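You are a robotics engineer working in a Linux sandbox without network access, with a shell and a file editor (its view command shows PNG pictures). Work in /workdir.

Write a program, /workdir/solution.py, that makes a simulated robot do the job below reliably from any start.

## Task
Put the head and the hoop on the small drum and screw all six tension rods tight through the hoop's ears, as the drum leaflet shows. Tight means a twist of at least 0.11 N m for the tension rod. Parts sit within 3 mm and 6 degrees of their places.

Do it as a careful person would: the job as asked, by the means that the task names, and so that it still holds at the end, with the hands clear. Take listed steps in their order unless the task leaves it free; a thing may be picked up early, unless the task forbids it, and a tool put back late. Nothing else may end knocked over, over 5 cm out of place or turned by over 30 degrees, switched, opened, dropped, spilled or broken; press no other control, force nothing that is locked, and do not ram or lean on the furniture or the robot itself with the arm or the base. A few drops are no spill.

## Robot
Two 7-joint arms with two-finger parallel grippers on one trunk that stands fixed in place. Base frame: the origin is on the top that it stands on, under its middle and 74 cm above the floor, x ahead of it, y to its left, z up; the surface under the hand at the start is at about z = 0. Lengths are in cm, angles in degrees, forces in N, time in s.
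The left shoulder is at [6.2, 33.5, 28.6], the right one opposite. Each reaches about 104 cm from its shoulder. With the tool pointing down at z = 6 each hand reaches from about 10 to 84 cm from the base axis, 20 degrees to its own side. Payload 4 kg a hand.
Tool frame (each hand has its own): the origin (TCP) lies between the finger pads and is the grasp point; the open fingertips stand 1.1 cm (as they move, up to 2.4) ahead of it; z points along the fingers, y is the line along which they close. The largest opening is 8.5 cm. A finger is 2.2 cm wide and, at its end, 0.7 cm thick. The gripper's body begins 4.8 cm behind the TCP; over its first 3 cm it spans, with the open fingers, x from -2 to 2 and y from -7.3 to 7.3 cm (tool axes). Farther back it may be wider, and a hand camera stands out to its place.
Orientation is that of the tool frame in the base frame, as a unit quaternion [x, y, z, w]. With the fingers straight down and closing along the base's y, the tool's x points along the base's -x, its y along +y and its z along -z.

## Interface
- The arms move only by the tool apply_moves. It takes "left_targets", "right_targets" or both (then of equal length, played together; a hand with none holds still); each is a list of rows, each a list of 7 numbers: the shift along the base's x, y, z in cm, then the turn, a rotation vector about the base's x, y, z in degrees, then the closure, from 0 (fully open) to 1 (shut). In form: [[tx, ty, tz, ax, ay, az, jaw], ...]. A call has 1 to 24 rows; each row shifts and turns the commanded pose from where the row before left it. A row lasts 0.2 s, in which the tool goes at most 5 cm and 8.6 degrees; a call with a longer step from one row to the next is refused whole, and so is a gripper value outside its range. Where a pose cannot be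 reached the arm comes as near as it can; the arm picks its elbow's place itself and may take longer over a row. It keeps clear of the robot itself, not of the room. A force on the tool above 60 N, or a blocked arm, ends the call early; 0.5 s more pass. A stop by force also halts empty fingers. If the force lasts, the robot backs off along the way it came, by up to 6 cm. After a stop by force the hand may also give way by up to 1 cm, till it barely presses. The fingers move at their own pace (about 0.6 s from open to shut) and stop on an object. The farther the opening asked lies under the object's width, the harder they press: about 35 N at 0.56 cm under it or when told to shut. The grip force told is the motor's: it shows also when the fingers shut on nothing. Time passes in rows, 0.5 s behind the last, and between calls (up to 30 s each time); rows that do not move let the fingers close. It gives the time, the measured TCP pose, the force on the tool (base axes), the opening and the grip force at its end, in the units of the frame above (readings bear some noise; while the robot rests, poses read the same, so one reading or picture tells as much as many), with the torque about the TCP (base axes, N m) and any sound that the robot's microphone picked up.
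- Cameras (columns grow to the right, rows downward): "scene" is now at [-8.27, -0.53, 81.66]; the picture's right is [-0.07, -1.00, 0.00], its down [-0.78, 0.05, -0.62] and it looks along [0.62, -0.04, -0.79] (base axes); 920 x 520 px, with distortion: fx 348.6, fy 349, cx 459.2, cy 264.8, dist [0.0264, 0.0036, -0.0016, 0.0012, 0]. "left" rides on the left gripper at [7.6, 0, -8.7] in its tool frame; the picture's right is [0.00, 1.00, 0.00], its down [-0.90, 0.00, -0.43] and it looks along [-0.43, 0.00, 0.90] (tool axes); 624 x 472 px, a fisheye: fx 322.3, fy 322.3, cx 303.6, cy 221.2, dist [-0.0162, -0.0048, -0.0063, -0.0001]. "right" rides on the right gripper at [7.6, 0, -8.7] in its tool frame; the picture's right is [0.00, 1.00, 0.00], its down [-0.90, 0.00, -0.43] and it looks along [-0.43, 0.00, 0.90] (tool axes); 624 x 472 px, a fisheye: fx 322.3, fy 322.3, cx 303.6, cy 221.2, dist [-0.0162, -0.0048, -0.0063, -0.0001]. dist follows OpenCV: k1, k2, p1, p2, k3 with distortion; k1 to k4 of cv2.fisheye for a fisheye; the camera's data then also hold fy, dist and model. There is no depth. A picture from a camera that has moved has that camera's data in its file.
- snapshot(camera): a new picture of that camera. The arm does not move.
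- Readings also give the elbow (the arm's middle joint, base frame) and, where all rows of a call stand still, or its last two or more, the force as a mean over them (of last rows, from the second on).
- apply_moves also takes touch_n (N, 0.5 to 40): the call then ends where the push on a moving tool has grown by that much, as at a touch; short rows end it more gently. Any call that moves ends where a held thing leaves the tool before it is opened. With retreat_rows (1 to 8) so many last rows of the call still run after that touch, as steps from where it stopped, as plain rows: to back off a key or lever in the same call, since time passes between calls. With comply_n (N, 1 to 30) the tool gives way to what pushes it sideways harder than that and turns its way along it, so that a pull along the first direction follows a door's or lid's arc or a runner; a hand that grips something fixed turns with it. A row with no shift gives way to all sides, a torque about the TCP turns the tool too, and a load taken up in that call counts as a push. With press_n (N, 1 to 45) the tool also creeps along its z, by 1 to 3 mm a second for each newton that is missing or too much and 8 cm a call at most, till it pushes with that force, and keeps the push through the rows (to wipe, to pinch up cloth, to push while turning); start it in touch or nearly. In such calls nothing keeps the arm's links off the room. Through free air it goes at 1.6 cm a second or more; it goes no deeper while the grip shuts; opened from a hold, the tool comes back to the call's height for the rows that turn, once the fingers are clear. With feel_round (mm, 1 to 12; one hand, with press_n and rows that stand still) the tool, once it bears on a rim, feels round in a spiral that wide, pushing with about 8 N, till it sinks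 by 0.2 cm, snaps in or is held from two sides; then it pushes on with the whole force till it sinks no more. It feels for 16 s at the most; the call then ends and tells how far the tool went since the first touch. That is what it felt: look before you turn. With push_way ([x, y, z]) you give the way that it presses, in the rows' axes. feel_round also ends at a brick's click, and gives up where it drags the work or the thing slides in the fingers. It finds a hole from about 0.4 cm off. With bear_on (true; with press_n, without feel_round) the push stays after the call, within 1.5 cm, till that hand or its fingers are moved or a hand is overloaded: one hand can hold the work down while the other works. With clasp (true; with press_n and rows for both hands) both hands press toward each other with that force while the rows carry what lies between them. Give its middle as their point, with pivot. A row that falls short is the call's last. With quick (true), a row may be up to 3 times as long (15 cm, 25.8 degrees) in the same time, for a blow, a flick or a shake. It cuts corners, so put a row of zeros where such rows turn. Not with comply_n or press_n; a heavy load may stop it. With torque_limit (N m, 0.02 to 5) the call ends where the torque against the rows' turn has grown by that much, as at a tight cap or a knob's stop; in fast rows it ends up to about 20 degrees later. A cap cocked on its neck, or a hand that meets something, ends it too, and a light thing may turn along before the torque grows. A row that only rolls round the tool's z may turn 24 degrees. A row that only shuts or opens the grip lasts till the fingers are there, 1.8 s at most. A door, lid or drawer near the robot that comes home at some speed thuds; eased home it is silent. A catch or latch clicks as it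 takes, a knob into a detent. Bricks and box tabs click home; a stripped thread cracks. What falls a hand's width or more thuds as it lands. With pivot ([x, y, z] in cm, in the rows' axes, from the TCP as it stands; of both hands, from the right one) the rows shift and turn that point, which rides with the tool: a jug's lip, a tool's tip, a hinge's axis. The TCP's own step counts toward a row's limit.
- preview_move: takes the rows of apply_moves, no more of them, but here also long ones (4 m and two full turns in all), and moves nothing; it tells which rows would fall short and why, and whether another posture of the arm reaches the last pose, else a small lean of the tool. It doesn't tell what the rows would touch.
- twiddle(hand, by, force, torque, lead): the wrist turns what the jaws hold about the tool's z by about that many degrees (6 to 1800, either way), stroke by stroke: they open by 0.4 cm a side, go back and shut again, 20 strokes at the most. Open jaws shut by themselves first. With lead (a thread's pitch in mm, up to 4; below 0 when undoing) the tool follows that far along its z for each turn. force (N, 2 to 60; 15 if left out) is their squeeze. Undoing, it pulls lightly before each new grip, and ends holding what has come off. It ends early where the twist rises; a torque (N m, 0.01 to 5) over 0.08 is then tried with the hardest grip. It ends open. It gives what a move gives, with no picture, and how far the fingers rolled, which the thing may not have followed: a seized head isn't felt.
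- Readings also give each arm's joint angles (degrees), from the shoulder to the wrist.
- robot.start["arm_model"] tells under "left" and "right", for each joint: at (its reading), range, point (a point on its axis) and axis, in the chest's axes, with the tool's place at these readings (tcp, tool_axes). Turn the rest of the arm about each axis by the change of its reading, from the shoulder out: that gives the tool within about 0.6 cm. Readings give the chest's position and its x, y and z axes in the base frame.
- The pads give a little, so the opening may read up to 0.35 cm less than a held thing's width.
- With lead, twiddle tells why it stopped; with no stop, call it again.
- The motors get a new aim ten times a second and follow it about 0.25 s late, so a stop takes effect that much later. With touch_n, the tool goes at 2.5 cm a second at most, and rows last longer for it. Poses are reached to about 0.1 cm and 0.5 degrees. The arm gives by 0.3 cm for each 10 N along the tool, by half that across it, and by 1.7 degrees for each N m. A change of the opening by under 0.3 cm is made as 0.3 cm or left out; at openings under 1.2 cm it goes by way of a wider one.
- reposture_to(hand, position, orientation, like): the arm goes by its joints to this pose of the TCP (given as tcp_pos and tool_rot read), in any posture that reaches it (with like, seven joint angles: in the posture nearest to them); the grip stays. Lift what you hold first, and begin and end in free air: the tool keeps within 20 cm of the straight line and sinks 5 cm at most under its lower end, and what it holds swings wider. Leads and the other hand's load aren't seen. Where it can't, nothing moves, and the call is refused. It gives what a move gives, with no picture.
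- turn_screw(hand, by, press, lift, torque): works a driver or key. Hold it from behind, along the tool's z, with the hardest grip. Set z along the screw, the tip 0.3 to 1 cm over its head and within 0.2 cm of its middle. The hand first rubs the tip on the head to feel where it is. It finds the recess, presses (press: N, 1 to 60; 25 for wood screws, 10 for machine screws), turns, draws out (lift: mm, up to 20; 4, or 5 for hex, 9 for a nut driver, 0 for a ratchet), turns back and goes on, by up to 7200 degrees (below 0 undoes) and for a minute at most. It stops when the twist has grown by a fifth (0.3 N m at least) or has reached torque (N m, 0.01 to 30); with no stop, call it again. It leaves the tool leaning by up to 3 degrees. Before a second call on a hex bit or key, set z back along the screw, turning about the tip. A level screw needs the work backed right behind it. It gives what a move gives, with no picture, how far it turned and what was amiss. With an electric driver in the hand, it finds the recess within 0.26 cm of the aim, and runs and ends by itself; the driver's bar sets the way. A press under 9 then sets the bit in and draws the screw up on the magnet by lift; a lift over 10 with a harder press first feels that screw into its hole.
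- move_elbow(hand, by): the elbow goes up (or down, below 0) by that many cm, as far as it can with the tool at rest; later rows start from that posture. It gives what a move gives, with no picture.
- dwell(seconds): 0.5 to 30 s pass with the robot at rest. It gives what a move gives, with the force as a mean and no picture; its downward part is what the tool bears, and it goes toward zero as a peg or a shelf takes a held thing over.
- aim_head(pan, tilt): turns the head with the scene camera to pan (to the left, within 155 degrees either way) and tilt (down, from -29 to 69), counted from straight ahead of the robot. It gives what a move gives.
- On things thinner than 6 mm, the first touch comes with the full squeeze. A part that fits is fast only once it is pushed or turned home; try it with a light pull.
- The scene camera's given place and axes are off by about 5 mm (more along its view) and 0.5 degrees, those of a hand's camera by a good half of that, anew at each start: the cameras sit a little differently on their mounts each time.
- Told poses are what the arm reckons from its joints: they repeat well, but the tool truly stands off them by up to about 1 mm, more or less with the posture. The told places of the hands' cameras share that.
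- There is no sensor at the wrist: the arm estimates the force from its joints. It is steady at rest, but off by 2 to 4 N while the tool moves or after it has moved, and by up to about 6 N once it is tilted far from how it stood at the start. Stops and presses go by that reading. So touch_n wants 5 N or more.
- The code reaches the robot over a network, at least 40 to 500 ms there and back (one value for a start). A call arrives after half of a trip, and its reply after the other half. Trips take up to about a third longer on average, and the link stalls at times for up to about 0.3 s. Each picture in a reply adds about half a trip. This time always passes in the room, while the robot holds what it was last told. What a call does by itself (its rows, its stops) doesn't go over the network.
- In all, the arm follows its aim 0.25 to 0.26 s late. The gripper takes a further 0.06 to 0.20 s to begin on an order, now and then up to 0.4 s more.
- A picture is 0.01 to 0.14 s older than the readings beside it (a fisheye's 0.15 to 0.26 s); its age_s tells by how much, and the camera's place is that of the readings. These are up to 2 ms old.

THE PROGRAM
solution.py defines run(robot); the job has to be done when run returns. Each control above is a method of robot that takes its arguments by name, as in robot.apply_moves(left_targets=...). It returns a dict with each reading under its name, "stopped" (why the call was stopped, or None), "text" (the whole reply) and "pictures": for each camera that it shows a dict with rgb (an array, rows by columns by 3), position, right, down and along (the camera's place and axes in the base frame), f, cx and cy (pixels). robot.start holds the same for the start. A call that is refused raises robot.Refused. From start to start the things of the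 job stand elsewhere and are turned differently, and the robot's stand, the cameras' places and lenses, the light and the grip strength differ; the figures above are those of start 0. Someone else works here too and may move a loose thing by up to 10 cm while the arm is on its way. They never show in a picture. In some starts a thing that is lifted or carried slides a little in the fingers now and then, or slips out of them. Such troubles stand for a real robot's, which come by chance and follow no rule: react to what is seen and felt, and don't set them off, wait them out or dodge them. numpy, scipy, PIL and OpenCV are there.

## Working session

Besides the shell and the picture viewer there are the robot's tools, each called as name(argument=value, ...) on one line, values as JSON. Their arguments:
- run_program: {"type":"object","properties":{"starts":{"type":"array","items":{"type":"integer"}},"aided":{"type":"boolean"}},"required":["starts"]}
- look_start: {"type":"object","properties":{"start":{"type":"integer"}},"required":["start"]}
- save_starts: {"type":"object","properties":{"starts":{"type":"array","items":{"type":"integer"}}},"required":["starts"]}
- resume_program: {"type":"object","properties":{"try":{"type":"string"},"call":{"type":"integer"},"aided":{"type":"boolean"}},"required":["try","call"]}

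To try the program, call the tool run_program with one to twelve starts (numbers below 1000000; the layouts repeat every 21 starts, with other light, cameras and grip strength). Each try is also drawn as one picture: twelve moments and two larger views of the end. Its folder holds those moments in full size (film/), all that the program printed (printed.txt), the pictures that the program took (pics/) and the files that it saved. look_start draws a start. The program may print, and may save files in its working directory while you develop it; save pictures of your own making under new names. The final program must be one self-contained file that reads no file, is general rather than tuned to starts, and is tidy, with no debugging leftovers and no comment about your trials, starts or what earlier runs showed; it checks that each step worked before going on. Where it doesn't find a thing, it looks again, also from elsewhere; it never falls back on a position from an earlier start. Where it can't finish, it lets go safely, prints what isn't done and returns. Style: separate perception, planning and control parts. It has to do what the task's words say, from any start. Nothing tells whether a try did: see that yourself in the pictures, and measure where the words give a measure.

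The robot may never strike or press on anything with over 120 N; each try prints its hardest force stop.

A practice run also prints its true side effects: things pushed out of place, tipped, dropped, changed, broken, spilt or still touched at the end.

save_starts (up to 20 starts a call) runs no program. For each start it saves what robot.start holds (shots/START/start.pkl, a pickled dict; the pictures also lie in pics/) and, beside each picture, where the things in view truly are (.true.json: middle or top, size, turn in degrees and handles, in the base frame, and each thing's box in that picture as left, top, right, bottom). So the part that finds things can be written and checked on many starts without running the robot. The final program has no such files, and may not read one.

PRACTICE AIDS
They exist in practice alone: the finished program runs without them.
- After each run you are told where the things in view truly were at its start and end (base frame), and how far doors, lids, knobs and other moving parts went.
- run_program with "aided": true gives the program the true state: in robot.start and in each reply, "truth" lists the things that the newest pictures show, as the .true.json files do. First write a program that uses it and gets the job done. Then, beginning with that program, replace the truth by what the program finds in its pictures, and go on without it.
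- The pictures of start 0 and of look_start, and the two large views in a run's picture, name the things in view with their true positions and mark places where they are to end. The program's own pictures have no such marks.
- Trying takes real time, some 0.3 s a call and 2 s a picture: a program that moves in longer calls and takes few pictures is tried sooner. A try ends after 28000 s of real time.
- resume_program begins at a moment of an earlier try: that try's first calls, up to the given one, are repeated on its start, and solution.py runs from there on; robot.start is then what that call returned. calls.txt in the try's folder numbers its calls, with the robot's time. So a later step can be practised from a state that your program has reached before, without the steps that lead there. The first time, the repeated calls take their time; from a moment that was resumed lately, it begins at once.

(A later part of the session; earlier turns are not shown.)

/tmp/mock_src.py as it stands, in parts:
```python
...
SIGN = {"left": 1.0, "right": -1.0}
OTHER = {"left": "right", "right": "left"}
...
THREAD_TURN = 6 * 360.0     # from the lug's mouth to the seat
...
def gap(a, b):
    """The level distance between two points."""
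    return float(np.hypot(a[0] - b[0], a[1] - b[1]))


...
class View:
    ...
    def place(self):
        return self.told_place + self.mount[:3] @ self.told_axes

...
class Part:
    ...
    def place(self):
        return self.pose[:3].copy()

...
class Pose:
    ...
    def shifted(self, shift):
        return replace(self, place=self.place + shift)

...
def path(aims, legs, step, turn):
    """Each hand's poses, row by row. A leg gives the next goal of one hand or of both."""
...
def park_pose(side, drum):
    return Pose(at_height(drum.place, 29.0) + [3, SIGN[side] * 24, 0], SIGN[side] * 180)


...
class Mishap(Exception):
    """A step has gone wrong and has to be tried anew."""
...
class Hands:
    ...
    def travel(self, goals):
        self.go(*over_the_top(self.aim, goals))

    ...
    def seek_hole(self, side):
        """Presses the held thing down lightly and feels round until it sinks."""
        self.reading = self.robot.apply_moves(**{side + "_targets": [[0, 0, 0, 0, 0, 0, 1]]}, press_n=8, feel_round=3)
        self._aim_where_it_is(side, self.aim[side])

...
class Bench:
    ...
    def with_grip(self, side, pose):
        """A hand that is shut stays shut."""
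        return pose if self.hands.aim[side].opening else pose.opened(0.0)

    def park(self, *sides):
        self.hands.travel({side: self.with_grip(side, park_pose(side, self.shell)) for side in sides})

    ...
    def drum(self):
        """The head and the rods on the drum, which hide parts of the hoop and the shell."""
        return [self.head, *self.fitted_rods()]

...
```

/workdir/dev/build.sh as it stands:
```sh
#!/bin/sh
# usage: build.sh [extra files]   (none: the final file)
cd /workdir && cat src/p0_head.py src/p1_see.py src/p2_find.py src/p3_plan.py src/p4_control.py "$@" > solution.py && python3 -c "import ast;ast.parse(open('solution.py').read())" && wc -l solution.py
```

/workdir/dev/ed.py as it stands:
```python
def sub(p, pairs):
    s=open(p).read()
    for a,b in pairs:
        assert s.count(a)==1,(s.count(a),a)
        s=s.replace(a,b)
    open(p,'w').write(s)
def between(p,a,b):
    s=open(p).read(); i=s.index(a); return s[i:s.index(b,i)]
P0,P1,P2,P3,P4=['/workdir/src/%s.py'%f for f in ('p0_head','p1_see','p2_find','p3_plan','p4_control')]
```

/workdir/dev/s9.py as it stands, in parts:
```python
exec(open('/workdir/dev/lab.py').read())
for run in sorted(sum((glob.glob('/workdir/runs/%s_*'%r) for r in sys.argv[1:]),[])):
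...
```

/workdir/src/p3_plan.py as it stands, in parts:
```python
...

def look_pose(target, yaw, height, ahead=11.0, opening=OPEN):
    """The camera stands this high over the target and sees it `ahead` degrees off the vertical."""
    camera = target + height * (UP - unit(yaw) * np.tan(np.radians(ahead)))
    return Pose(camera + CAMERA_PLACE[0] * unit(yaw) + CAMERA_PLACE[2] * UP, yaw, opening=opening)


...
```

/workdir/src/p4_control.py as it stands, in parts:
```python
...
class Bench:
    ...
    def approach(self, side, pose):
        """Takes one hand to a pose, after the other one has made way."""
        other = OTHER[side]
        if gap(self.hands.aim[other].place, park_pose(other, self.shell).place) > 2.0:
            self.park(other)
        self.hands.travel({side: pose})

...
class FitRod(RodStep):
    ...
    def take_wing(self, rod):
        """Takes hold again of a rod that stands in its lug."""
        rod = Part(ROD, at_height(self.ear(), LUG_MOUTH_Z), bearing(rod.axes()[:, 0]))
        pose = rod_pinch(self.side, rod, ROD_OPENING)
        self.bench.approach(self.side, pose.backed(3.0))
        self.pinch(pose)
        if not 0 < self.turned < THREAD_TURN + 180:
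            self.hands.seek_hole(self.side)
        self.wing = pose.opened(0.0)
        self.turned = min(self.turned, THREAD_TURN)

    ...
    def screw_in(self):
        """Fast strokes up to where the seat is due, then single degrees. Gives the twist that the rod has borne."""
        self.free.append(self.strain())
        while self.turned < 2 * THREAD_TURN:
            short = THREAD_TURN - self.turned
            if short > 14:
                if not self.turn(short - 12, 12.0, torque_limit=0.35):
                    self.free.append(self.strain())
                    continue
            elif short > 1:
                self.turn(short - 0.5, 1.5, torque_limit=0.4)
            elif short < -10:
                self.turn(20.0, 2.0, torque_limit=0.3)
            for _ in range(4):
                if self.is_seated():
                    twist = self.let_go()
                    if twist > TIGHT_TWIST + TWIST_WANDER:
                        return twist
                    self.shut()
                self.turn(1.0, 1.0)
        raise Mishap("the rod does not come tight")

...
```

run_program(starts=[3,1,5,6], aided=true)

```text
start 3: the program ran to its end; ended at 1264 s after 857 calls; force stops 0; side effects: none; picture: runs/025_start3/film.png
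truly, at the start (base frame, cm): drum head middle [47.0, -17.0, 4.5], turned 90.0 degrees; drum hoop middle [47.0, 34.0, 2.1], turned 90.0 degrees; tension rod middle [63.8, -6.5, 4.7], turned -180.0 degrees; tension rod middle [63.8, -13.0, 4.7], turned -180.0 degrees; tension rod middle [63.8, -19.5, 4.7], turned -180.0 degrees; tension rod middle [63.8, 23.5, 4.7], turned -180.0 degrees; tension rod middle [63.8, 30.0, 4.7], turned -180.0 degrees; tension rod middle [63.8, 36.5, 4.7], turned -180.0 degrees; small drum shell middle [50.0, 8.5, 5.3], turned 90.0 degrees; small drum tray middle [52.0, 8.5, 2.5], turned 90.0 degrees; drum leaflet middle [19.3, -0.2, 13.3], turned 82.0 degrees
truly, at the end (base frame, cm): drum head middle [50.0, 8.2, 9.0], turned 90.0 degrees; drum hoop middle [50.0, 8.3, 10.1], turned 90.0 degrees; tension rod middle [59.2, -2.6, 1.6], turned 61.0 degrees; tension rod middle [68.5, -13.0, 1.6], turned 0.0 degrees; tension rod middle [58.1, 3.0, 9.8], turned 67.0 degrees; tension rod middle [49.9, -1.1, 10.1], turned -111.0 degrees; tension rod middle [41.9, 3.7, 10.1], turned -110.0 degrees; tension rod middle [42.1, 13.0, 10.1], turned -110.0 degrees; small drum shell middle [50.0, 8.1, 5.3], turned 89.0 degrees; small drum tray middle [52.0, 8.5, 2.5], turned 90.0 degrees; drum leaflet middle [19.3, -0.2, 13.3], turned 82.0 degrees; reel deck zero button middle [59.2, -57.5, 15.4], slid to -0.0 (shut 0.0, open 0.2)
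truly, parts that move: reel deck zero button slides from 0 (shut) to 2 (open) mm: -0 at the start, -0 to -0 on the way, -0 at the end; reel deck stop button slides from 0 (shut) to 2 (open) mm: -0 at the start, -0 to -0 on the way, -0 at the end; reel deck play button slides from 0 (shut) to 2 (open) mm: -0 at the start, -0 to -0 on the way, -0 at the end; reel deck wind button slides from 0 (shut) to 2 (open) mm: -0 at the start, -0 to -0 on the way, -0 at the end; reel deck rewind button slides from 0 (shut) to 2 (open) mm: -0 at the start, -0 to -0 on the way, -0 at the end
Trouble while screwing in rod 1: dropped on purpose
Rod 1 is tight: it has borne 0.00 N m.
Trouble while screwing in rod 2: dropped on purpose
Trouble while screwing in rod 2: a hand fell short of its aim
Trouble while screwing in rod 2: a hand fell short of its aim
Trouble while screwing in rod 2: a hand fell short of its aim
Trouble while screwing in rod 2: a hand fell short of its aim
Trouble while screwing in rod 2: a hand fell short of its aim
Trouble while screwing in rod 2: a hand fell short of its aim
Trouble while screwing in rod 2: a hand fell short of its aim
Trouble while screwing in rod 3: a hand fell short of its aim
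Trouble while screwing in rod 3: dropped on purpose
Trouble while screwing in rod 3: a hand fell short of its aim
Trouble while screwing in rod 3: a hand fell short of its aim
Trouble while screwing in rod 3: a hand fell short of its aim
Trouble while screwing in rod 3: a hand fell short of its aim
Trouble while screwing in rod 3: a hand fell short of its aim
Trouble while screwing in rod 3: a hand fell short of its aim
Trouble while screwing in rod 4: dropped on purpose
Rod 4 is tight: it has borne 0.00 N m.
Trouble while screwing in rod 5: dropped on purpose
Rod 5 is tight: it has borne 0.00 N m.
Trouble while screwing in rod 6: dropped on purpose
Trouble while screwing in rod 6: a hand fell short of its aim
Trouble while screwing in rod 6: a hand fell short of its aim
Trouble while screwing in rod 6: a hand fell short of its aim
Trouble while screwing in rod 6: a hand fell short of its aim
Trouble while screwing in rod 6: a hand fell short of its aim
Trouble while screwing in rod 6: a hand fell short of its aim
Rod 6 is tight: it has borne 0.00 N m.
Not done: screwing in rod 2; screwing in rod 3

start 1: the program ran to its end; ended at 1440 s after 704 calls; force stops 0; side effects: none; picture: runs/025_start1/film.png
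truly, at the start (base frame, cm): drum head middle [47.0, -37.0, 4.5], turned 90.0 degrees; drum hoop middle [47.0, 14.0, 2.1], turned 90.0 degrees; tension rod middle [63.8, -26.5, 4.7], turned -180.0 degrees; tension rod middle [63.8, -33.0, 4.7], turned -180.0 degrees; tension rod middle [63.8, -39.5, 4.7], turned -180.0 degrees; tension rod middle [63.8, 3.5, 4.7], turned -180.0 degrees; tension rod middle [63.8, 10.0, 4.7], turned -180.0 degrees; tension rod middle [63.8, 16.5, 4.7], turned -180.0 degrees; small drum shell middle [50.0, -11.5, 5.3], turned 90.0 degrees; small drum tray middle [52.0, -11.5, 2.5], turned 90.0 degrees; drum leaflet middle [20.4, -3.1, 13.3], turned 84.0 degrees
truly, at the end (base frame, cm): drum head middle [50.3, -11.0, 9.0], turned 89.0 degrees; drum hoop middle [50.2, -11.0, 10.1], turned 90.0 degrees; tension rod middle [50.3, -20.3, 10.1], turned -110.0 degrees; tension rod middle [42.2, -6.3, 10.1], turned 70.0 degrees; tension rod middle [42.2, -15.6, 10.1], turned 70.0 degrees; tension rod middle [50.3, -1.7, 10.1], turned 70.0 degrees; tension rod middle [58.3, -15.6, 10.1], turned -111.0 degrees; tension rod middle [58.3, -6.3, 10.1], turned -110.0 degrees; small drum shell middle [50.3, -11.0, 5.3], turned 90.0 degrees; small drum tray middle [52.0, -11.5, 2.5], turned 90.0 degrees; drum leaflet middle [20.4, -3.1, 13.3], turned 84.0 degrees
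truly, parts that move: reel deck zero button slides from 0 (shut) to 2 (open) mm: -0 at the start, -0 to -0 on the way, -0 at the end; reel deck stop button slides from 0 (shut) to 2 (open) mm: -0 at the start, -0 to -0 on the way, -0 at the end
Trouble while screwing in rod 1: dropped on purpose
Rod 1 is tight: it has borne 0.00 N m.
Trouble while screwing in rod 2: dropped on purpose
Rod 2 is tight: it has borne 0.00 N m.
Trouble while screwing in rod 3: dropped on purpose
Rod 3 is tight: it has borne 0.00 N m.
Trouble while screwing in rod 4: dropped on purpose
Trouble while picking up a fallen rod: the fingers have missed the rod
Rod 4 is tight: it has borne 0.00 N m.
Trouble while screwing in rod 5: dropped on purpose
Rod 5 is tight: it has borne 0.00 N m.
Trouble while screwing in rod 6: the rod is not where it was seen
Trouble while picking up a fallen rod: the fingers have missed the rod
Trouble while screwing in rod 6: dropped on purpose
Rod 6 is tight: it has borne 0.00 N m.
The drum is assembled.

start 5: the program ran to its end; ended at 2745 s after 1184 calls; force stops 0; side effects: drum rod4 on the floor; picture: runs/025_start5/film.png
truly, at the start (base frame, cm): drum head middle [47.0, -17.0, 4.5], turned 90.0 degrees; drum hoop middle [47.0, 34.0, 2.1], turned 90.0 degrees; tension rod middle [63.8, -6.5, 4.7], turned -180.0 degrees; tension rod middle [63.8, -13.0, 4.7], turned -180.0 degrees; tension rod middle [63.8, -19.5, 4.7], turned -180.0 degrees; tension rod middle [63.8, 23.5, 4.7], turned -180.0 degrees; tension rod middle [63.8, 30.0, 4.7], turned -180.0 degrees; tension rod middle [63.8, 36.5, 4.7], turned -180.0 degrees; drum leaflet middle [19.9, 0.9, 13.3], turned 100.0 degrees; small drum shell middle [50.0, 8.5,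 5.3], turned 90.0 degrees; reel deck zero button middle [59.2, -57.5, 15.4], slid to -0.0 (shut 0.0, open 0.2); reel deck stop button middle [63.4, -57.5, 15.4], slid to -0.0 (shut 0.0, open 0.2); reel deck play button middle [67.6, -57.5, 15.4], slid to -0.0 (shut 0.0, open 0.2); small drum tray middle [52.0, 8.5, 2.5], turned 90.0 degrees; reel deck wind button middle [71.8, -57.5, 15.4], slid to -0.0 (shut 0.0, open 0.2)
truly, at the end (base frame, cm): drum head middle [50.0, 8.5, 9.0], turned 87.0 degrees; drum hoop middle [50.0, 8.5, 10.1], turned 90.0 degrees; tension rod middle [50.0, -0.8, 10.1], turned -110.0 degrees; tension rod middle [58.1, 3.8, 10.1], turned -110.0 degrees; tension rod middle [42.0, 13.2, 10.1], turned -110.0 degrees; tension rod middle [50.0, 17.8, 9.6], turned 72.0 degrees; tension rod middle [110.9, 48.3, -70.7], turned 87.0 degrees; tension rod middle [58.1, 13.1, 10.1], turned -110.0 degrees; small drum shell middle [50.0, 8.5, 5.3], turned 90.0 degrees; small drum tray middle [52.0, 8.5, 2.5], turned 90.0 degrees; drum leaflet middle [19.9, 0.9, 13.3], turned 100.0 degrees; reel deck zero button middle [59.2, -57.5, 15.4], slid to -0.0 (shut 0.0, open 0.2)
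truly, parts that move: reel deck zero button slides from 0 (shut) to 2 (open) mm: -0 at the start, -0 to -0 on the way, -0 at the end; reel deck stop button slides from 0 (shut) to 2 (open) mm: -0 at the start, -0 to -0 on the way, -0 at the end; reel deck play button slides from 0 (shut) to 2 (open) mm: -0 at the start, -0 to -0 on the way, -0 at the end; reel deck wind button slides from 0 (shut) to 2 (open) mm: -0 at the start, -0 to -0 on the way, -0 at the end; reel deck rewind button slides from 0 (shut) to 2 (open) mm: -0 at the start, -0 to -0 on the way, -0 at the end
Trouble while screwing in rod 1: dropped on purpose
Rod 1 is tight: it has borne 0.00 N m.
Trouble while screwing in rod 2: dropped on purpose
Rod 2 is tight: it has borne 0.00 N m.
Trouble while screwing in rod 3: dropped on purpose
Rod 3 is tight: it has borne 0.00 N m.
Trouble while screwing in rod 4: dropped on purpose
Rod 4 is tight: it has borne 0.00 N m.
Trouble while screwing in rod 5: dropped on purpose
Rod 5 is tight: it has borne 0.00 N m.
Trouble while screwing in rod 6: no rod is to be seen
Trouble while screwing in rod 6: no rod is to be seen
Trouble while screwing in rod 6: no rod is to be seen
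Trouble while screwing in rod 6: no rod is to be seen
Trouble while screwing in rod 6: no rod is to be seen
Trouble while screwing in rod 6: no rod is to be seen
Trouble while screwing in rod 6: no rod is to be seen
Trouble while screwing in rod 6: no rod is to be seen
Not done: screwing in rod 6

start 6: the program ran to its end; ended at 1086 s after 571 calls; force stops 0; side effects: none; picture: runs/025_start6/film.png
truly, at the start (base frame, cm): drum head middle [47.0, -37.0, 4.5], turned 90.0 degrees; drum hoop middle [47.0, 14.0, 2.1], turned 90.0 degrees; tension rod middle [63.8, -26.5, 4.7], turned -180.0 degrees; tension rod middle [63.8, -33.0, 4.7], turned -180.0 degrees; tension rod middle [63.8, -39.5, 4.7], turned -180.0 degrees; tension rod middle [63.8, 3.5, 4.7], turned -180.0 degrees; tension rod middle [63.8, 10.0, 4.7], turned -180.0 degrees; tension rod middle [63.8, 16.5, 4.7], turned -180.0 degrees; small drum shell middle [50.0, -11.5, 5.3], turned 90.0 degrees; small drum tray middle [52.0, -11.5, 2.5], turned 90.0 degrees; reel deck zero button middle [59.2, -77.5, 15.4], slid to -0.0 (shut 0.0, open 0.2); reel deck stop button middle [63.4, -77.5, 15.4], slid to -0.0 (shut 0.0, open 0.2); reel deck play button middle [67.6, -77.5, 15.4], slid to -0.0 (shut 0.0, open 0.2); drum leaflet middle [19.4, -3.2, 13.3], turned 98.0 degrees
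truly, at the end (base frame, cm): drum head middle [50.0, -11.7, 9.0], turned 87.0 degrees; drum hoop middle [50.0, -11.7, 10.1], turned 87.0 degrees; tension rod middle [58.2, -7.4, 10.1], turned -111.0 degrees; tension rod middle [57.7, -16.7, 10.1], turned 69.0 degrees; tension rod middle [41.7, -15.9, 10.1], turned -111.0 degrees; tension rod middle [50.4, -2.4, 10.1], turned 69.0 degrees; tension rod middle [49.5, -21.0, 10.1], turned -112.0 degrees; tension rod middle [42.1, -6.6, 10.1], turned -111.0 degrees; small drum shell middle [49.9, -11.7, 5.3], turned 87.0 degrees; small drum tray middle [52.0, -11.5, 2.5], turned 90.0 degrees; drum leaflet middle [19.4, -3.2, 13.3], turned 98.0 degrees; reel deck zero button middle [59.2, -77.5, 15.4], slid to -0.0 (shut 0.0, open 0.2)
truly, parts that move: reel deck zero button slides from 0 (shut) to 2 (open) mm: -0 at the start, -0 to -0 on the way, -0 at the end; reel deck stop button slides from 0 (shut) to 2 (open) mm: -0 at the start, -0 to -0 on the way, -0 at the end; reel deck play button slides from 0 (shut) to 2 (open) mm: -0 at the start, -0 to -0 on the way, -0 at the end
Trouble while putting the hoop on: the hoop is not where it was seen
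Trouble while screwing in rod 1: dropped on purpose
Trouble while screwing in rod 1: the fingers have missed the wing
Rod 1 is tight: it has borne 0.00 N m.
Trouble while screwing in rod 2: dropped on purpose
Rod 2 is tight: it has borne 0.00 N m.
Trouble while screwing in rod 3: dropped on purpose
Rod 3 is tight: it has borne 0.00 N m.
Trouble while screwing in rod 4: dropped on purpose
Rod 4 is tight: it has borne 0.00 N m.
Trouble while screwing in rod 5: dropped on purpose
Rod 5 is tight: it has borne 0.00 N m.
Trouble while screwing in rod 6: dropped on purpose
Trouble while screwing in rod 6: the fingers have missed the wing
Trouble while screwing in rod 6: the fingers have missed the wing
Rod 6 is tight: it has borne 0.00 N m.
The drum is assembled.
```

```bash
cd /workdir/runs/025_start3 && grep -B3 "fell short" log.txt | grep -E "TEXT|FitRod" | cut -c1-190 | paste - - | sed 's/F \[.*TEXT//' | cut -c1-300 | awk 'NR%3==1'; grep -E "SAY DROP|TARGET|LOOSE" log.txt | cut -c1-200 | head -12; cd ../025_start5; grep -E "SAY DROP" log.txt; cd ../025_start6; grep -B8 -E "missed the wing" log.txt | grep -v OFF | cut -c1-210 | head -30
```

```text
  381.0 LOOK 58 FitRod.look_again.find_stray.stray_near left [58.73  5.24 26.26]	  382.5 FitRod.look_again.find_stray.stray_near.approach left 3  P [52.04, -1.94, 26.11] A -178.5 -0.3 0.5 F [9.2, 14.2, -2.6] T [-0.57, 0.82, 0.67] w 8.44 J7 -39.4 E [28.0, 18.0, 61.0]
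  469.1 LOOK 82 FitRod.look_again.find_stray.stray_near left [58.81  5.27 26.39]	  470.6 FitRod.look_again.find_stray.stray_near.approach left 3  P [52.12, -1.93, 26.12] A -178.9 -0.3 0.3 F [11.0, 13.6, -2.2] T [-0.88, 1.12, 0.68] w 8.44 J7 -39.7 E [28.0, 18.0, 61.0]
  634.3 LOOK 120 FitRod.look_again.find_stray.stray_near left [58.94  5.13 26.34]	  635.7 FitRod.look_again.find_stray.stray_near.approach left 3  P [52.53, -1.94, 26.21] A -178.3 -0.4 0.5 F [12.9, 14.3, -0.2] T [-0.84, 1.21, 0.76] w 8.44 J7 -40.0 E [29.0, 18.0, 61.0]
  720.7 LOOK 144 FitRod.look_again.find_stray.stray_near left [58.75  5.29 26.28]	  722.2 FitRod.look_again.find_stray.stray_near.approach left 3  P [52.06, -1.86, 26.12] A -178.2 -0.4 0.5 F [12.1, 14.4, -1.1] T [-0.69, 1.14, 0.61] w 8.44 J7 -41.2 E [29.0, 19.0, 61.0]
 1063.4 LOOK 195 FitRod.look_again.find_stray.stray_near left [58.53  3.07 26.38]	 1064.9 FitRod.look_again.find_stray.stray_near.approach left 3  P [50.96, -2.81, 26.12] A -177.6 -0.6 1.1 F [10.3, 16.8, -2.9] T [-0.61, 0.92, 0.96] w 8.4 J7 -40.5 E [27.0, 18.0, 62.0]
SAY DROP rack left [63.67 23.1  18.39]
    LOOSE [[63.9, 30.2, 2.5]]
    TARGET [63.86 30.22  2.5 ] ('lean 89', 'heading 88')
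SAY DROP path right [63.96 -1.6  21.57]
    LOOSE [[56.3, 2.9, 12.0], [58.6, -1.8, 2.5], [59.4, 7.7, 12.0]]
    LOOSE [[56.6, 2.8, 12.0], [64.8, -12.1, 2.5], [59.0, -1.9, 2.5], [65.9, -17.0, 2.5]]
    LOOSE [[56.4, 2.8, 12.0], [58.7, -1.9, 2.5], [59.3, 7.7, 12.0]]
    LOOSE [[56.6, 2.7, 12.0], [59.0, -2.0, 2.5], [59.4, 7.7, 12.0]]
    LOOSE [[64.0, -13.1, 2.5], [56.6, 2.6, 12.0], [57.8, -1.7, 2.5], [60.4, 7.3, 12.0], [63.8, -17.8, 2.5]]
    TARGET [ 63.99 -13.06   2.5 ] ('lean 1', 'heading 127')
SAY DROP rack right [ 63.54 -12.9   14.93]
    LOOSE [[56.7, 2.7, 12.0], [59.1, -2.0, 2.5]]
SAY DROP ear left [49.7  17.41 18.2 ]
SAY DROP head right [48.81  3.69 21.63]
SAY DROP path left [64.   22.93 21.63]
SAY DROP rack right [ 63.93 -13.    13.96]
SAY DROP rack right [ 64.09 -19.67  15.27]
  254.0 FitRod.short.turn.regrip left 1  P [50.59, -1.56, 13.9] A 70.0 -0.3 0.2 F [0.8, -0.8, 0.4] T [0.04, 0.15, 0.0] w 3.85 J7 56.5 E [34.0, 22.0, 58.0]
  255.0 FitRod.short.turn.regrip left 1  P [50.04, -2.64, 13.53] A 70.0 0.1 0.1 F [0.6, -0.6, 0.4] T [0.08, 0.24, 0.04] w 3.85 J7 55.5 E [34.0, 21.0, 58.0]
  259.1 FitRod.short.turn.regrip left 15  P [50.08, -2.72, 13.53] A -110.1 0.1 -0.3 F [1.1, -0.3, 0.9] T [0.0, 0.15, 0.05] w 3.85 J7 -99.5 E [26.0, 12.0, 59.0]
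  260.6 FitRod.short.turn.regrip.shut left 1  P [50.1, -2.51, 13.79] A -110.2 0.1 0.5 F [2.8, -1.6, -0.1] T [0.02, 0.16, -0.04] w 2.85 J7 -99.3 E [26.0, 12.0, 59.0]
  260.6 SAY Trouble while screwing in rod 1: the fingers have missed the wing
--
  994.4 FitRod.short.turn.regrip right 1  P [41.13, -14.93, 14.01] A 70.2 0.2 -0.0 F [-0.1, 2.0, 0.4] T [-0.09, -0.05, 0.31] w 3.85 J7 -111.6 E [17.0, -16.0, 65.0]
  995.5 FitRod.short.turn.regrip right 1  P [42.25, -15.25, 13.86] A 70.2 0.1 0.1 F [0.1, 1.3, 1.2] T [-0.08, -0.09, 0.01] w 3.85 J7 -110.3 E [18.0, -16.0, 65.0]
  999.4 FitRod.short.turn.regrip right 15  P [42.0, -15.18, 13.83] A -109.4 0.0 -0.4 F [-4.9, 2.2, 3.5] T [0.13, 0.18, 0.11] w 3.92 J7 41.7 E [23.0, -27.0, 67.0]
 1001.0 FitRod.short.turn.regrip.shut right 1  P [42.25, -15.22, 13.86] A -110.4 0.1 0.1 F [-1.2, 1.3, 0.1] T [0.19, -0.07, 0.04] w 2.88 J7 40.6 E [23.0, -27.0, 67.0]
 1001.0 SAY Trouble while screwing in rod 6: the fingers have missed the wing
--
 1025.5 FitRod.short.turn.regrip right 1  P [41.81, -15.84, 13.98] A 69.8 0.0 0.2 F [0.2, -0.5, 0.3] T [0.32, 0.09, 0.2] w 3.85 J7 -114.3 E [19.0, -18.0, 66.0]
 1026.5 FitRod.short.turn.regrip right 1  P [41.81, -15.84, 13.99] A 69.8 0.0 0.2 F [0.4, -0.4, 0.3] T [0.32, 0.11, 0.2] w 3.85 J7 -114.3 E [19.0, -18.0, 66.0]
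 1030.4 FitRod.short.turn.regrip right 15  P [41.82, -15.85, 13.96] A -110.0 -0.1 0.2 F [0.2, 0.7, -0.4] T [0.14, -0.01, 0.05] w 3.85 J7 37.2 E [23.0, -28.0, 67.0]
 1032.0 FitRod.short.turn.regrip.shut right 1  P [41.72, -15.8, 13.98] A -110.2 -0.2 0.1 F [0.5, 0.8, -0.1] T [0.15, -0.01, 0.02] w 2.92 J7 37.0 E [23.0, -28.0, 67.0]
 1032.0 SAY Trouble while screwing in rod 6: the fingers have missed the wing
```

```bash
cd /workdir/runs/025_start6; n=$(grep -n "missed the wing" log.txt | head -1 | cut -d: -f1); sed -n "$((n-42)),$((n-6))p" log.txt | grep -v OFF | cut -c1-250; echo; grep -B12 "the hoop is not where" log.txt | grep -E "FIT|LOOK" | cut -c1-220
```

```text
SAY DROP ear left [49.89 -2.3  18.46]
  220.5 FitRod.dropping left 1  P [49.9, -2.3, 18.46] A -90.2 -0.2 0.0 F [-0.7, -0.3, -0.1] T [-0.05, -0.09, 0.02] w 3.05 J7 -121.2 E [25.0, 14.0, 61.0]
  220.5 SAY Trouble while screwing in rod 1: dropped on purpose
  221.8 recover left 1  P [49.9, -2.3, 18.45] A -90.2 -0.2 0.0 F [-0.7, -0.2, 0.0] T [-0.07, -0.08, 0.03] w 3.85 J7 -121.2 E [25.0, 14.0, 61.0]
  223.0 recover.rise left 2  P [49.92, -2.3, 21.66] A -90.2 -0.2 0.1 F [0.1, -0.2, 0.5] T [0.03, 0.05, -0.07] w 3.85 J7 -121.6 E [24.0, 14.0, 61.0]
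  226.3 FitRod.look_again.find_drum.find.overviews left 12  P [52.92, 12.5, 29.02] A 179.9 0.2 0.2 F [0.7, -1.8, -0.1] T [0.25, 0.19, 0.01] w 8.53 J7 -24.7 E [25.0, 26.0, 66.0]
  226.3 FitRod.look_again.find_drum.find.overviews right 12  P [53.06, -35.52, 29.0] A -179.9 -0.0 0.1 F [-0.6, -0.8, 0.5] T [0.11, -0.13, 0.05] w 8.53 J7 1.7 E [22.0, -35.0, 67.0]
  227.6 LOOK 30 FitRod.look_again.find_drum.find.overviews left [52.96 12.49 29.03]
    FIT find_drum 0.2s 30 hoop [ 49.88 -11.57  11.1  -30.09   0.     0.  ] ear 46/46 eye 65/72 flange 53/54 top 205/259 ERR [-0.02 -0.07 -0.05] yaw -0.1 tilt 0
  230.9 FitRod.look_again.find_drum.look_down.approach left 8  P [48.33, -8.66, 22.8] A 119.7 -0.1 -0.1 F [0.9, -0.5, 0.5] T [0.12, 0.25, -0.03] w 8.53 J7 8.6 E [30.0, 16.0, 59.0]
  232.2 LOOK 31 FitRod.look_again.find_drum.look_down left [48.3  -8.65 22.8 ]
    FIT follow 0.1s 31 hoop [ 49.9  -11.52  11.11 -30.08   0.04  -0.08] ear 60/62 eye 78/84 flange 18/18 top 244/259 ERR [ 0.01 -0.02 -0.04] yaw -0.1 tilt 0
    FIT upright_rod 0.2s 31 rod [ 49.94  -1.95   6.6  114.81   0.     0.  ] collar 9/10 end 26/32 facet 26/26 stem 9/10 wing 43/46 ERR [-0.06  0.25 -0.35] yaw 0.8 tilt 0
  235.2 FitRod.take_wing.approach left 4  P [49.97, -2.23, 17.03] A 114.7 0.0 0.0 F [-0.1, -0.5, 0.4] T [-0.05, 0.09, -0.01] w 3.75 J7 17.4 E [31.0, 20.0, 60.0]
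  236.3 FitRod.take_wing.pinch.pinch left 1  P [49.97, -2.24, 17.04] A 114.7 0.0 0.0 F [0.0, -0.4, 0.4] T [-0.06, 0.1, -0.01] w 3.75 J7 17.4 E [31.0, 20.0, 60.0]
  238.3 FitRod.take_wing.pinch.pinch left 6 {'touch_n': 10} P [49.91, -2.25, 14.02] A 114.7 -0.1 -0.1 F [0.1, -0.6, 0.8] T [-0.01, 0.02, 0.11] w 3.75 J7 16.8 E [32.0, 19.0, 59.0]
  239.8 FitRod.take_wing.pinch.pinch.shut left 1  P [49.94, -2.21, 13.98] A 114.7 -0.1 -0.1 F [1.7, 0.4, 0.6] T [-0.06, 0.1, 0.07] w 0.8 J7 16.8 E [32.0, 19.0, 59.0]
  249.4 FitRod.take_wing left 1 {'press_n': 8, 'feel_round': 3} P [50.6, -1.55, 13.93] A 114.7 -0.3 0.0 F [-4.6, 8.3, 8.9] T [0.0, 0.29, -0.02] w 0.8 J7 17.7 E [32.0, 20.0, 59.0]
    TEXT ['the left tool went since the first touch: [0.66, 0.69, -0.02]']
  250.5 FitRod.short.turn left 1  P [50.6, -1.55, 13.93] A 114.7 -0.3 0.0 F [-3.9, 7.2, 8.5] T [0.45, 0.41, 0.01] w 0.8 J7 17.7 E [32.0, 20.0, 59.0]
  252.1 FitRod.short.turn left 4 {'torque_limit': 0.35} P [50.6, -1.56, 13.91] A 70.0 -0.3 0.2 F [-5.1, 8.9, 10.9] T [0.09, 0.12, -0.02] w 0.8 J7 56.5 E [34.0, 22.0, 58.0]
  254.0 FitRod.short.turn.regrip left 1  P [50.59, -1.56, 13.9] A 70.0 -0.3 0.2 F [0.8, -0.8, 0.4] T [0.04, 0.15, 0.0] w 3.85 J7 56.5 E [34.0, 22.0, 58.0]
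  255.0 FitRod.short.turn.regrip left 1  P [50.04, -2.64, 13.53] A 70.0 0.1 0.1 F [0.6, -0.6, 0.4] T [0.08, 0.24, 0.04] w 3.85 J7 55.5 E [34.0, 21.0, 58.0]

  138.6 LOOK 18 PutHoopOn.pick_up.find.overviews left [52.95 12.53 28.96]
    FIT find_ring 0.3s 18 hoop [47.02 13.98  3.08 29.92  0.    0.  ] ear 62/62 eye 89/89 flange 54/54 top 210/259 ERR [ 0.02 -0.02 -0.07] yaw -0.1 tilt 0
  144.5 LOOK 19 PutHoopOn.pick_up left [47.01 17.3  16.42]
    FIT follow 0.2s 19 hoop [46.98 13.98  3.14 29.92 -0.22 -0.13] ear 58/58 eye 85/85 flange 21/21 top 242/259 ERR [-0.01 -0.02 -0.01] yaw -0.1 tilt 0
  149.3 LOOK 20 PutHoopOn.pick_up left [38.95 14.    7.88]
    FIT follow 0.1s 20 hoop [46.64 13.6   3.24 31.07 -0.53  0.14] ear 0/39 eye 0/54 flange 2/38 top 4/196 ERR [1.94 6.79 0.09] yaw 0.1 tilt 0
```

```bash
cd /workdir && grep -n "park_pose\|\.park(" src/*.py && cat > /tmp/e.py <<'EOF'
import sys; sys.path.insert(0,'/workdir/dev')
from ed import *
sub(P3,[
('''def look_pose(''','''def making_way(side, drum, busy):
    """The park pose, or one farther out if the other hand is busy on this side of the drum."""
    pose = park_pose(side, drum)
    return pose.shifted([0, SIGN[side] * max(0.0, 20.0 - SIGN[side] * (pose.place[1] - busy.place[1])), 0])


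def look_pose('''),
])
sub(P4,[
('''        other = OTHER[side]
        if gap(self.hands.aim[other].place, park_pose(other, self.shell).place) > 2.0:
            self.park(other)
''','''        other, aside = OTHER[side], making_way(OTHER[side], self.shell, pose)
        if gap(self.hands.aim[other].place, aside.place) > 2.0:
            self.hands.travel({other: self.with_grip(other, aside)})
'''),
('''        if not 0 < self.turned < THREAD_TURN + 180:
            self.hands.seek_hole(self.side)
''',''),
('''        raise Mishap("the rod does not come tight")''','''        self.hands.seek_hole(self.side)
        raise Mishap("the rod does not come tight")'''),
])
EOF
python3 /tmp/e.py
```

```text
src/p3_plan.py:105:def park_pose(side, drum):
src/p4_control.py:135:        self.hands.travel({side: self.with_grip(side, park_pose(side, self.shell)) for side in sides})
src/p4_control.py:140:        if gap(self.hands.aim[other].place, park_pose(other, self.shell).place) > 2.0:
src/p4_control.py:141:            self.park(other)
src/p4_control.py:147:        places = {side: ([park_pose(side, self.shell)] if self.shell else []) + survey_poses(side) for side in sides}
src/p4_control.py:296:        self.bench.park(*SIDES)
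src/p4_control.py:334:        bench.park("right")
src/p4_control.py:335:        self.hands.take_posture("right", park_pose("right", bench.shell))
src/p4_control.py:817:            self.bench.park(*SIDES)
```

```bash
cd /workdir && cat > /tmp/e.py <<'EOF'
import sys; sys.path.insert(0,'/workdir/dev')
from ed import *
sub(P3,[
(between(P3,'def making_way','def look_pose'),'''def making_way(side, drum, busy):
    """The park pose, or one farther out if the other hand is busy in poses on this side of the drum."""
    pose = park_pose(side, drum)
    room = min(SIGN[side] * (pose.place[1] - other.place[1]) for other in busy)
    return pose.shifted([0, SIGN[side] * max(0.0, 20.0 - room), 0])


'''),
])
sub(P4,[
('''        other, aside = OTHER[side], making_way(OTHER[side], self.shell, pose)
''','''        other = OTHER[side]
        aside = making_way(other, self.shell, [self.hands.aim[side], pose])
'''),
])
EOF
python3 /tmp/e.py; timeout 570 python3 dev/mock.py 40 3 2>&1 | cut -c1-150 | tail -4; echo "SEED=7; drops(['path','low','rack','rack','head','ear'])" > /tmp/x.py && dev/build.sh dev/wrap.py dev/x_3.py /tmp/x.py
```

```text
77 Trouble while checking the finished drum: not every rod is to be seen in its lug
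39 Trouble while screwing in rod 3: the fingers have missed the wing
37 Trouble while screwing in rod 6: the fingers have missed the wing
1951 solution.py
```

run_program(starts=[3,7,8,9], aided=true)

```text
start 3: the program ran to its end; ended at 1612 s after 881 calls; force stops 0; side effects: none; picture: runs/026_start3/film.png
truly, at the start (base frame, cm): drum head middle [47.0, -17.0, 4.5], turned 90.0 degrees; drum hoop middle [47.0, 34.0, 2.1], turned 90.0 degrees; tension rod middle [63.8, -6.5, 4.7], turned -180.0 degrees; tension rod middle [63.8, -13.0, 4.7], turned -180.0 degrees; tension rod middle [63.8, -19.5, 4.7], turned -180.0 degrees; tension rod middle [63.8, 23.5, 4.7], turned -180.0 degrees; tension rod middle [63.8, 30.0, 4.7], turned -180.0 degrees; tension rod middle [63.8, 36.5, 4.7], turned -180.0 degrees; small drum shell middle [50.0, 8.5, 5.3], turned 90.0 degrees; small drum tray middle [52.0, 8.5, 2.5], turned 90.0 degrees; drum leaflet middle [19.3, -0.2, 13.3], turned 82.0 degrees
truly, at the end (base frame, cm): drum head middle [50.0, 8.6, 9.0], turned 89.0 degrees; drum hoop middle [49.9, 8.5, 10.1], turned 90.0 degrees; tension rod middle [50.1, 17.8, 10.1], turned 70.0 degrees; tension rod middle [41.9, 4.0, 10.1], turned -110.0 degrees; tension rod middle [42.0, 13.3, 10.1], turned -110.0 degrees; tension rod middle [49.9, -0.8, 10.1], turned -111.0 degrees; tension rod middle [58.0, 3.8, 10.1], turned 69.0 degrees; tension rod middle [64.0, 25.2, 7.7], turned -125.0 degrees; small drum shell middle [50.0, 8.5, 5.3], turned 90.0 degrees; small drum tray middle [52.0, 8.5, 2.5], turned 90.0 degrees; drum leaflet middle [19.3, -0.2, 13.3], turned 82.0 degrees; reel deck zero button middle [59.2, -57.5, 15.4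], slid to -0.0 (shut 0.0, open 0.2)
truly, parts that move: reel deck zero button slides from 0 (shut) to 2 (open) mm: -0 at the start, -0 to -0 on the way, -0 at the end; reel deck stop button slides from 0 (shut) to 2 (open) mm: -0 at the start, -0 to -0 on the way, -0 at the end; reel deck play button slides from 0 (shut) to 2 (open) mm: -0 at the start, -0 to -0 on the way, -0 at the end; reel deck wind button slides from 0 (shut) to 2 (open) mm: -0 at the start, -0 to -0 on the way, -0 at the end; reel deck rewind button slides from 0 (shut) to 2 (open) mm: -0 at the start, -0 to -0 on the way, -0 at the end
Trouble while putting the hoop on: the hoop is not where it was seen
Trouble while screwing in rod 1: dropped on purpose
Rod 1 is tight: it has borne 0.00 N m.
Trouble while screwing in rod 2: dropped on purpose
Rod 2 is tight: it has borne 0.00 N m.
Trouble while screwing in rod 3: dropped on purpose
Rod 3 is tight: it has borne 0.00 N m.
Trouble while screwing in rod 4: dropped on purpose
Rod 4 is tight: it has borne 0.00 N m.
Trouble while screwing in rod 5: dropped on purpose
Trouble while screwing in rod 5: the rod is not where it was seen
Trouble while screwing in rod 5: the rod is not where it was seen
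Trouble while screwing in rod 5: the rod is not where it was seen
Trouble while screwing in rod 5: the rod is not where it was seen
Trouble while screwing in rod 5: the rod is not where it was seen
Trouble while screwing in rod 5: the rod is not where it was seen
Trouble while screwing in rod 5: the rod is not where it was seen
Trouble while screwing in rod 6: dropped on purpose
Rod 6 is tight: it has borne 0.00 N m.
Not done: screwing in rod 5

start 7: the program ran to its end; ended at 1369 s after 984 calls; force stops 0; side effects: none; picture: runs/026_start7/film.png
truly, at the start (base frame, cm): drum head middle [42.0, -32.0, 4.5], turned 90.0 degrees; drum hoop middle [42.0, 19.0, 2.1], turned 90.0 degrees; tension rod middle [58.8, -21.5, 4.7], turned -180.0 degrees; tension rod middle [58.8, -28.0, 4.7], turned -180.0 degrees; tension rod middle [58.8, -34.5, 4.7], turned -180.0 degrees; tension rod middle [58.8, 8.5, 4.7], turned -180.0 degrees; tension rod middle [58.8, 15.0, 4.7], turned -180.0 degrees; tension rod middle [58.8, 21.5, 4.7], turned -180.0 degrees; small drum shell middle [45.0, -6.5, 5.3], turned 90.0 degrees; small drum tray middle [47.0, -6.5, 2.5], turned 90.0 degrees; reel deck zero button middle [54.2, -72.5, 15.4], slid to -0.0 (shut 0.0, open 0.2); reel deck stop button middle [58.4, -72.5, 15.4], slid to -0.0 (shut 0.0, open 0.2); reel deck play button middle [62.6, -72.5, 15.4], slid to -0.0 (shut 0.0, open 0.2); reel deck wind button middle [66.8, -72.5, 15.4], slid to -0.0 (shut 0.0, open 0.2); reel deck rewind button middle [71.0, -72.5, 15.4], slid to -0.0 (shut 0.0, open 0.2); drum leaflet middle [16.4, -1.6, 13.3], turned 92.0 degrees
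truly, at the end (base frame, cm): drum head middle [44.9, -6.4, 9.0], turned 88.0 degrees; drum hoop middle [44.9, -6.4, 10.1], turned 89.0 degrees; tension rod middle [36.1, -14.1, 1.6], turned -173.0 degrees; tension rod middle [37.0, -1.6, 10.1], turned 70.0 degrees; tension rod middle [44.7, -15.7, 10.1], turned 69.0 degrees; tension rod middle [45.2, 2.9, 10.1], turned -111.0 degrees; tension rod middle [52.9, -11.3, 10.1], turned -111.0 degrees; tension rod middle [53.1, -2.0, 10.1], turned 70.0 degrees; small drum shell middle [44.9, -6.4, 5.3], turned 89.0 degrees; small drum tray middle [47.0, -6.5, 2.5], turned 90.0 degrees; drum leaflet middle [16.4, -1.6, 13.3], turned 92.0 degrees; reel deck zero button middle [54.2, -72.5, 15.4], slid to -0.0 (shut 0.0, open 0.2)
truly, parts that move: reel deck zero button slides from 0 (shut) to 2 (open) mm: -0 at the start, -0 to -0 on the way, -0 at the end; reel deck stop button slides from 0 (shut) to 2 (open) mm: -0 at the start, -0 to -0 on the way, -0 at the end; reel deck play button slides from 0 (shut) to 2 (open) mm: -0 at the start, -0 to -0 on the way, -0 at the end; reel deck wind button slides from 0 (shut) to 2 (open) mm: -0 at the start, -0 to -0 on the way, -0 at the end; reel deck rewind button slides from 0 (shut) to 2 (open) mm: -0 at the start, -0 to -0 on the way, -0 at the end
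Trouble while screwing in rod 1: dropped on purpose
Rod 1 is tight: it has borne 0.00 N m.
Trouble while screwing in rod 2: dropped on purpose
Rod 2 is tight: it has borne 0.00 N m.
Trouble while screwing in rod 3: dropped on purpose
Rod 3 is tight: it has borne 0.00 N m.
Trouble while screwing in rod 4: the rod is not where it was seen
Trouble while screwing in rod 4: dropped on purpose
Rod 4 is tight: it has borne 0.00 N m.
Trouble while screwing in rod 5: the rod is not where it was seen
Trouble while screwing in rod 5: dropped on purpose
Rod 5 is tight: it has borne 0.00 N m.
Trouble while screwing in rod 6: dropped on purpose
Trouble while screwing in rod 6: no rod is to be seen
Trouble while screwing in rod 6: no rod is to be seen
Trouble while screwing in rod 6: no rod is to be seen
Trouble while screwing in rod 6: no rod is to be seen
Trouble while screwing in rod 6: no rod is to be seen
Trouble while screwing in rod 6: no rod is to be seen
Trouble while screwing in rod 6: no rod is to be seen
Not done: screwing in rod 6

start 8: the program ran to its end; ended at 1140 s after 610 calls; force stops 0; side effects: none; picture: runs/026_start8/film.png
truly, at the start (base frame, cm): drum head middle [47.0, -27.0, 4.5], turned 90.0 degrees; drum hoop middle [47.0, 24.0, 2.1], turned 90.0 degrees; tension rod middle [63.8, -16.5, 4.7], turned -180.0 degrees; tension rod middle [63.8, -23.0, 4.7], turned -180.0 degrees; tension rod middle [63.8, -29.5, 4.7], turned -180.0 degrees; tension rod middle [63.8, 13.5, 4.7], turned -180.0 degrees; tension rod middle [63.8, 20.0, 4.7], turned -180.0 degrees; tension rod middle [63.8, 26.5, 4.7], turned -180.0 degrees; small drum shell middle [50.0, -1.5, 5.3], turned 90.0 degrees; small drum tray middle [52.0,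 -1.5, 2.5], turned 90.0 degrees; drum leaflet middle [21.3, -6.7, 13.3], turned 85.0 degrees
truly, at the end (base frame, cm): drum head middle [49.9, -1.5, 9.0], turned 91.0 degrees; drum hoop middle [49.9, -1.6, 10.1], turned 90.0 degrees; tension rod middle [57.9, 3.2, 10.1], turned -110.0 degrees; tension rod middle [41.8, 3.1, 10.1], turned 70.0 degrees; tension rod middle [58.0, -6.1, 10.1], turned -110.0 degrees; tension rod middle [49.9, 7.8, 10.1], turned 70.0 degrees; tension rod middle [50.0, -10.8, 10.1], turned -110.0 degrees; tension rod middle [41.9, -6.2, 10.1], turned 70.0 degrees; small drum shell middle [49.9, -1.5, 5.3], turned 90.0 degrees; small drum tray middle [52.0, -1.5, 2.5], turned 90.0 degrees; drum leaflet middle [21.3, -6.7, 13.3], turned 85.0 degrees; reel deck zero button middle [59.2, -67.5, 15.4], slid to -0.0 (shut 0.0, open 0.2)
truly, parts that move: reel deck zero button slides from 0 (shut) to 2 (open) mm: -0 at the start, -0 to -0 on the way, -0 at the end; reel deck stop button slides from 0 (shut) to 2 (open) mm: -0 at the start, -0 to -0 on the way, -0 at the end; reel deck play button slides from 0 (shut) to 2 (open) mm: -0 at the start, -0 to -0 on the way, -0 at the end; reel deck wind button slides from 0 (shut) to 2 (open) mm: -0 at the start, -0 to -0 on the way, -0 at the end; reel deck rewind button slides from 0 (shut) to 2 (open) mm: -0 at the start, -0 to -0 on the way, -0 at the end
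Trouble while screwing in rod 1: dropped on purpose
Rod 1 is tight: it has borne 0.00 N m.
Trouble while screwing in rod 2: dropped on purpose
Trouble while picking up a fallen rod: the fingers have missed the rod
Rod 2 is tight: it has borne 0.00 N m.
Trouble while screwing in rod 3: dropped on purpose
Rod 3 is tight: it has borne 0.00 N m.
Trouble while screwing in rod 4: dropped on purpose
Rod 4 is tight: it has borne 0.00 N m.
Trouble while screwing in rod 5: dropped on purpose
Rod 5 is tight: it has borne 0.00 N m.
Trouble while screwing in rod 6: dropped on purpose
Rod 6 is tight: it has borne 0.00 N m.
The drum is assembled.

start 9: the program ran to its end; ended at 871 s after 679 calls; force stops 0; side effects: none; picture: runs/026_start9/film.png
truly, at the start (base frame, cm): drum head middle [47.0, -27.0, 4.5], turned 90.0 degrees; drum hoop middle [47.0, 24.0, 2.1], turned 90.0 degrees; tension rod middle [63.8, -16.5, 4.7], turned -180.0 degrees; tension rod middle [63.8, -23.0, 4.7], turned -180.0 degrees; tension rod middle [63.8, -29.5, 4.7], turned -180.0 degrees; tension rod middle [63.8, 13.5, 4.7], turned -180.0 degrees; tension rod middle [63.8, 20.0, 4.7], turned -180.0 degrees; tension rod middle [63.8, 26.5, 4.7], turned -180.0 degrees; small drum shell middle [50.0, -1.5, 5.3], turned 90.0 degrees; small drum tray middle [52.0, -1.5, 2.5], turned 90.0 degrees; drum leaflet middle [20.7, -2.3, 13.3], turned 94.0 degrees
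truly, at the end (base frame, cm): drum head middle [50.0, -1.6, 9.0], turned 91.0 degrees; drum hoop middle [50.0, -1.7, 10.1], turned 90.0 degrees; tension rod middle [50.1, -10.9, 10.1], turned -110.0 degrees; tension rod middle [63.8, -23.0, 4.7], turned 180.0 degrees; tension rod middle [63.8, -29.5, 4.7], turned 180.0 degrees; tension rod middle [50.0, 7.7, 10.1], turned -110.0 degrees; tension rod middle [58.1, 1.7, 10.6], turned -77.0 degrees; tension rod middle [63.8, 26.5, 4.7], turned 180.0 degrees; small drum shell middle [50.0, -1.6, 5.3], turned 90.0 degrees; small drum tray middle [52.0, -1.5, 2.5], turned 90.0 degrees; drum leaflet middle [20.7, -2.3, 13.3], turned 94.0 degrees; reel deck zero button middle [59.2, -67.5, 15.4], slid to -0.0 (shut 0.0, open 0.2)
truly, parts that move: reel deck zero button slides from 0 (shut) to 2 (open) mm: -0 at the start, -0 to -0 on the way, -0 at the end; reel deck stop button slides from 0 (shut) to 2 (open) mm: -0 at the start, -0 to -0 on the way, -0 at the end; reel deck play button slides from 0 (shut) to 2 (open) mm: -0 at the start, -0 to -0 on the way, -0 at the end; reel deck wind button slides from 0 (shut) to 2 (open) mm: -0 at the start, -0 to -0 on the way, -0 at the end; reel deck rewind button slides from 0 (shut) to 2 (open) mm: -0 at the start, -0 to -0 on the way, -0 at the end
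s aim
Trouble while checking the finished drum: a hand fell short of its aim
Trouble while checking the finished drum: a hand fell short of its aim
Trouble while checking the finished drum: a hand fell short of its aim
Trouble while taking the hands clear: a hand fell short of its aim
Trouble while taking the hands clear: a hand fell short of its aim
Trouble while taking the hands clear: a hand fell short of its aim
Trouble while taking the hands clear: a hand fell short of its aim
Trouble while taking the hands clear: a hand fell short of its aim
Trouble while taking the hands clear: a hand fell short of its aim
Trouble while taking the hands clear: a hand fell short of its aim
Trouble while taking the hands clear: a hand fell short of its aim
Trouble while taking the hands clear: a hand fell short of its aim
Trouble while taking the hands clear: a hand fell short of its aim
Trouble while taking the hands clear: a hand fell short of its aim
Trouble while taking the hands clear: a hand fell short of its aim
Trouble while taking the hands clear: a hand fell short of its aim
Trouble while taking the hands clear: a hand fell short of its aim
Trouble while taking the hands clear: a hand fell short of its aim
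Trouble while taking the hands clear: a hand fell short of its aim
Trouble while taking the hands clear: a hand fell short of its aim
Trouble while taking the hands clear: a hand fell short of its aim
Trouble while taking the hands clear: a hand fell short of its aim
Trouble while taking the hands clear: a hand fell short of its aim
Trouble while taking the hands clear: a hand fell short of its aim
Trouble while taking the hands clear: a hand fell short of its aim
Trouble while taking the hands clear: a hand fell short of its aim
Trouble while taking the hands clear: a hand fell short of its aim
Trouble while taking the hands clear: a hand fell short of its aim
Trouble while taking the hands clear: a hand fell short of its aim
Trouble while taking the hands clear: a hand fell short of its aim
Trouble while taking the hands clear: a hand fell short of its aim
Trouble while taking the hands clear: a hand fell short of its aim
Trouble while taking the hands clear: a hand fell short of its aim
Trouble while taking the hands clear: a hand fell short of its aim
Trouble while taking the hands clear: a hand fell short of its aim
Not done: screwing in rod 3; screwing in rod 4; screwing in rod 5; screwing in rod 6; checking the finished drum; taking the hands clear
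```

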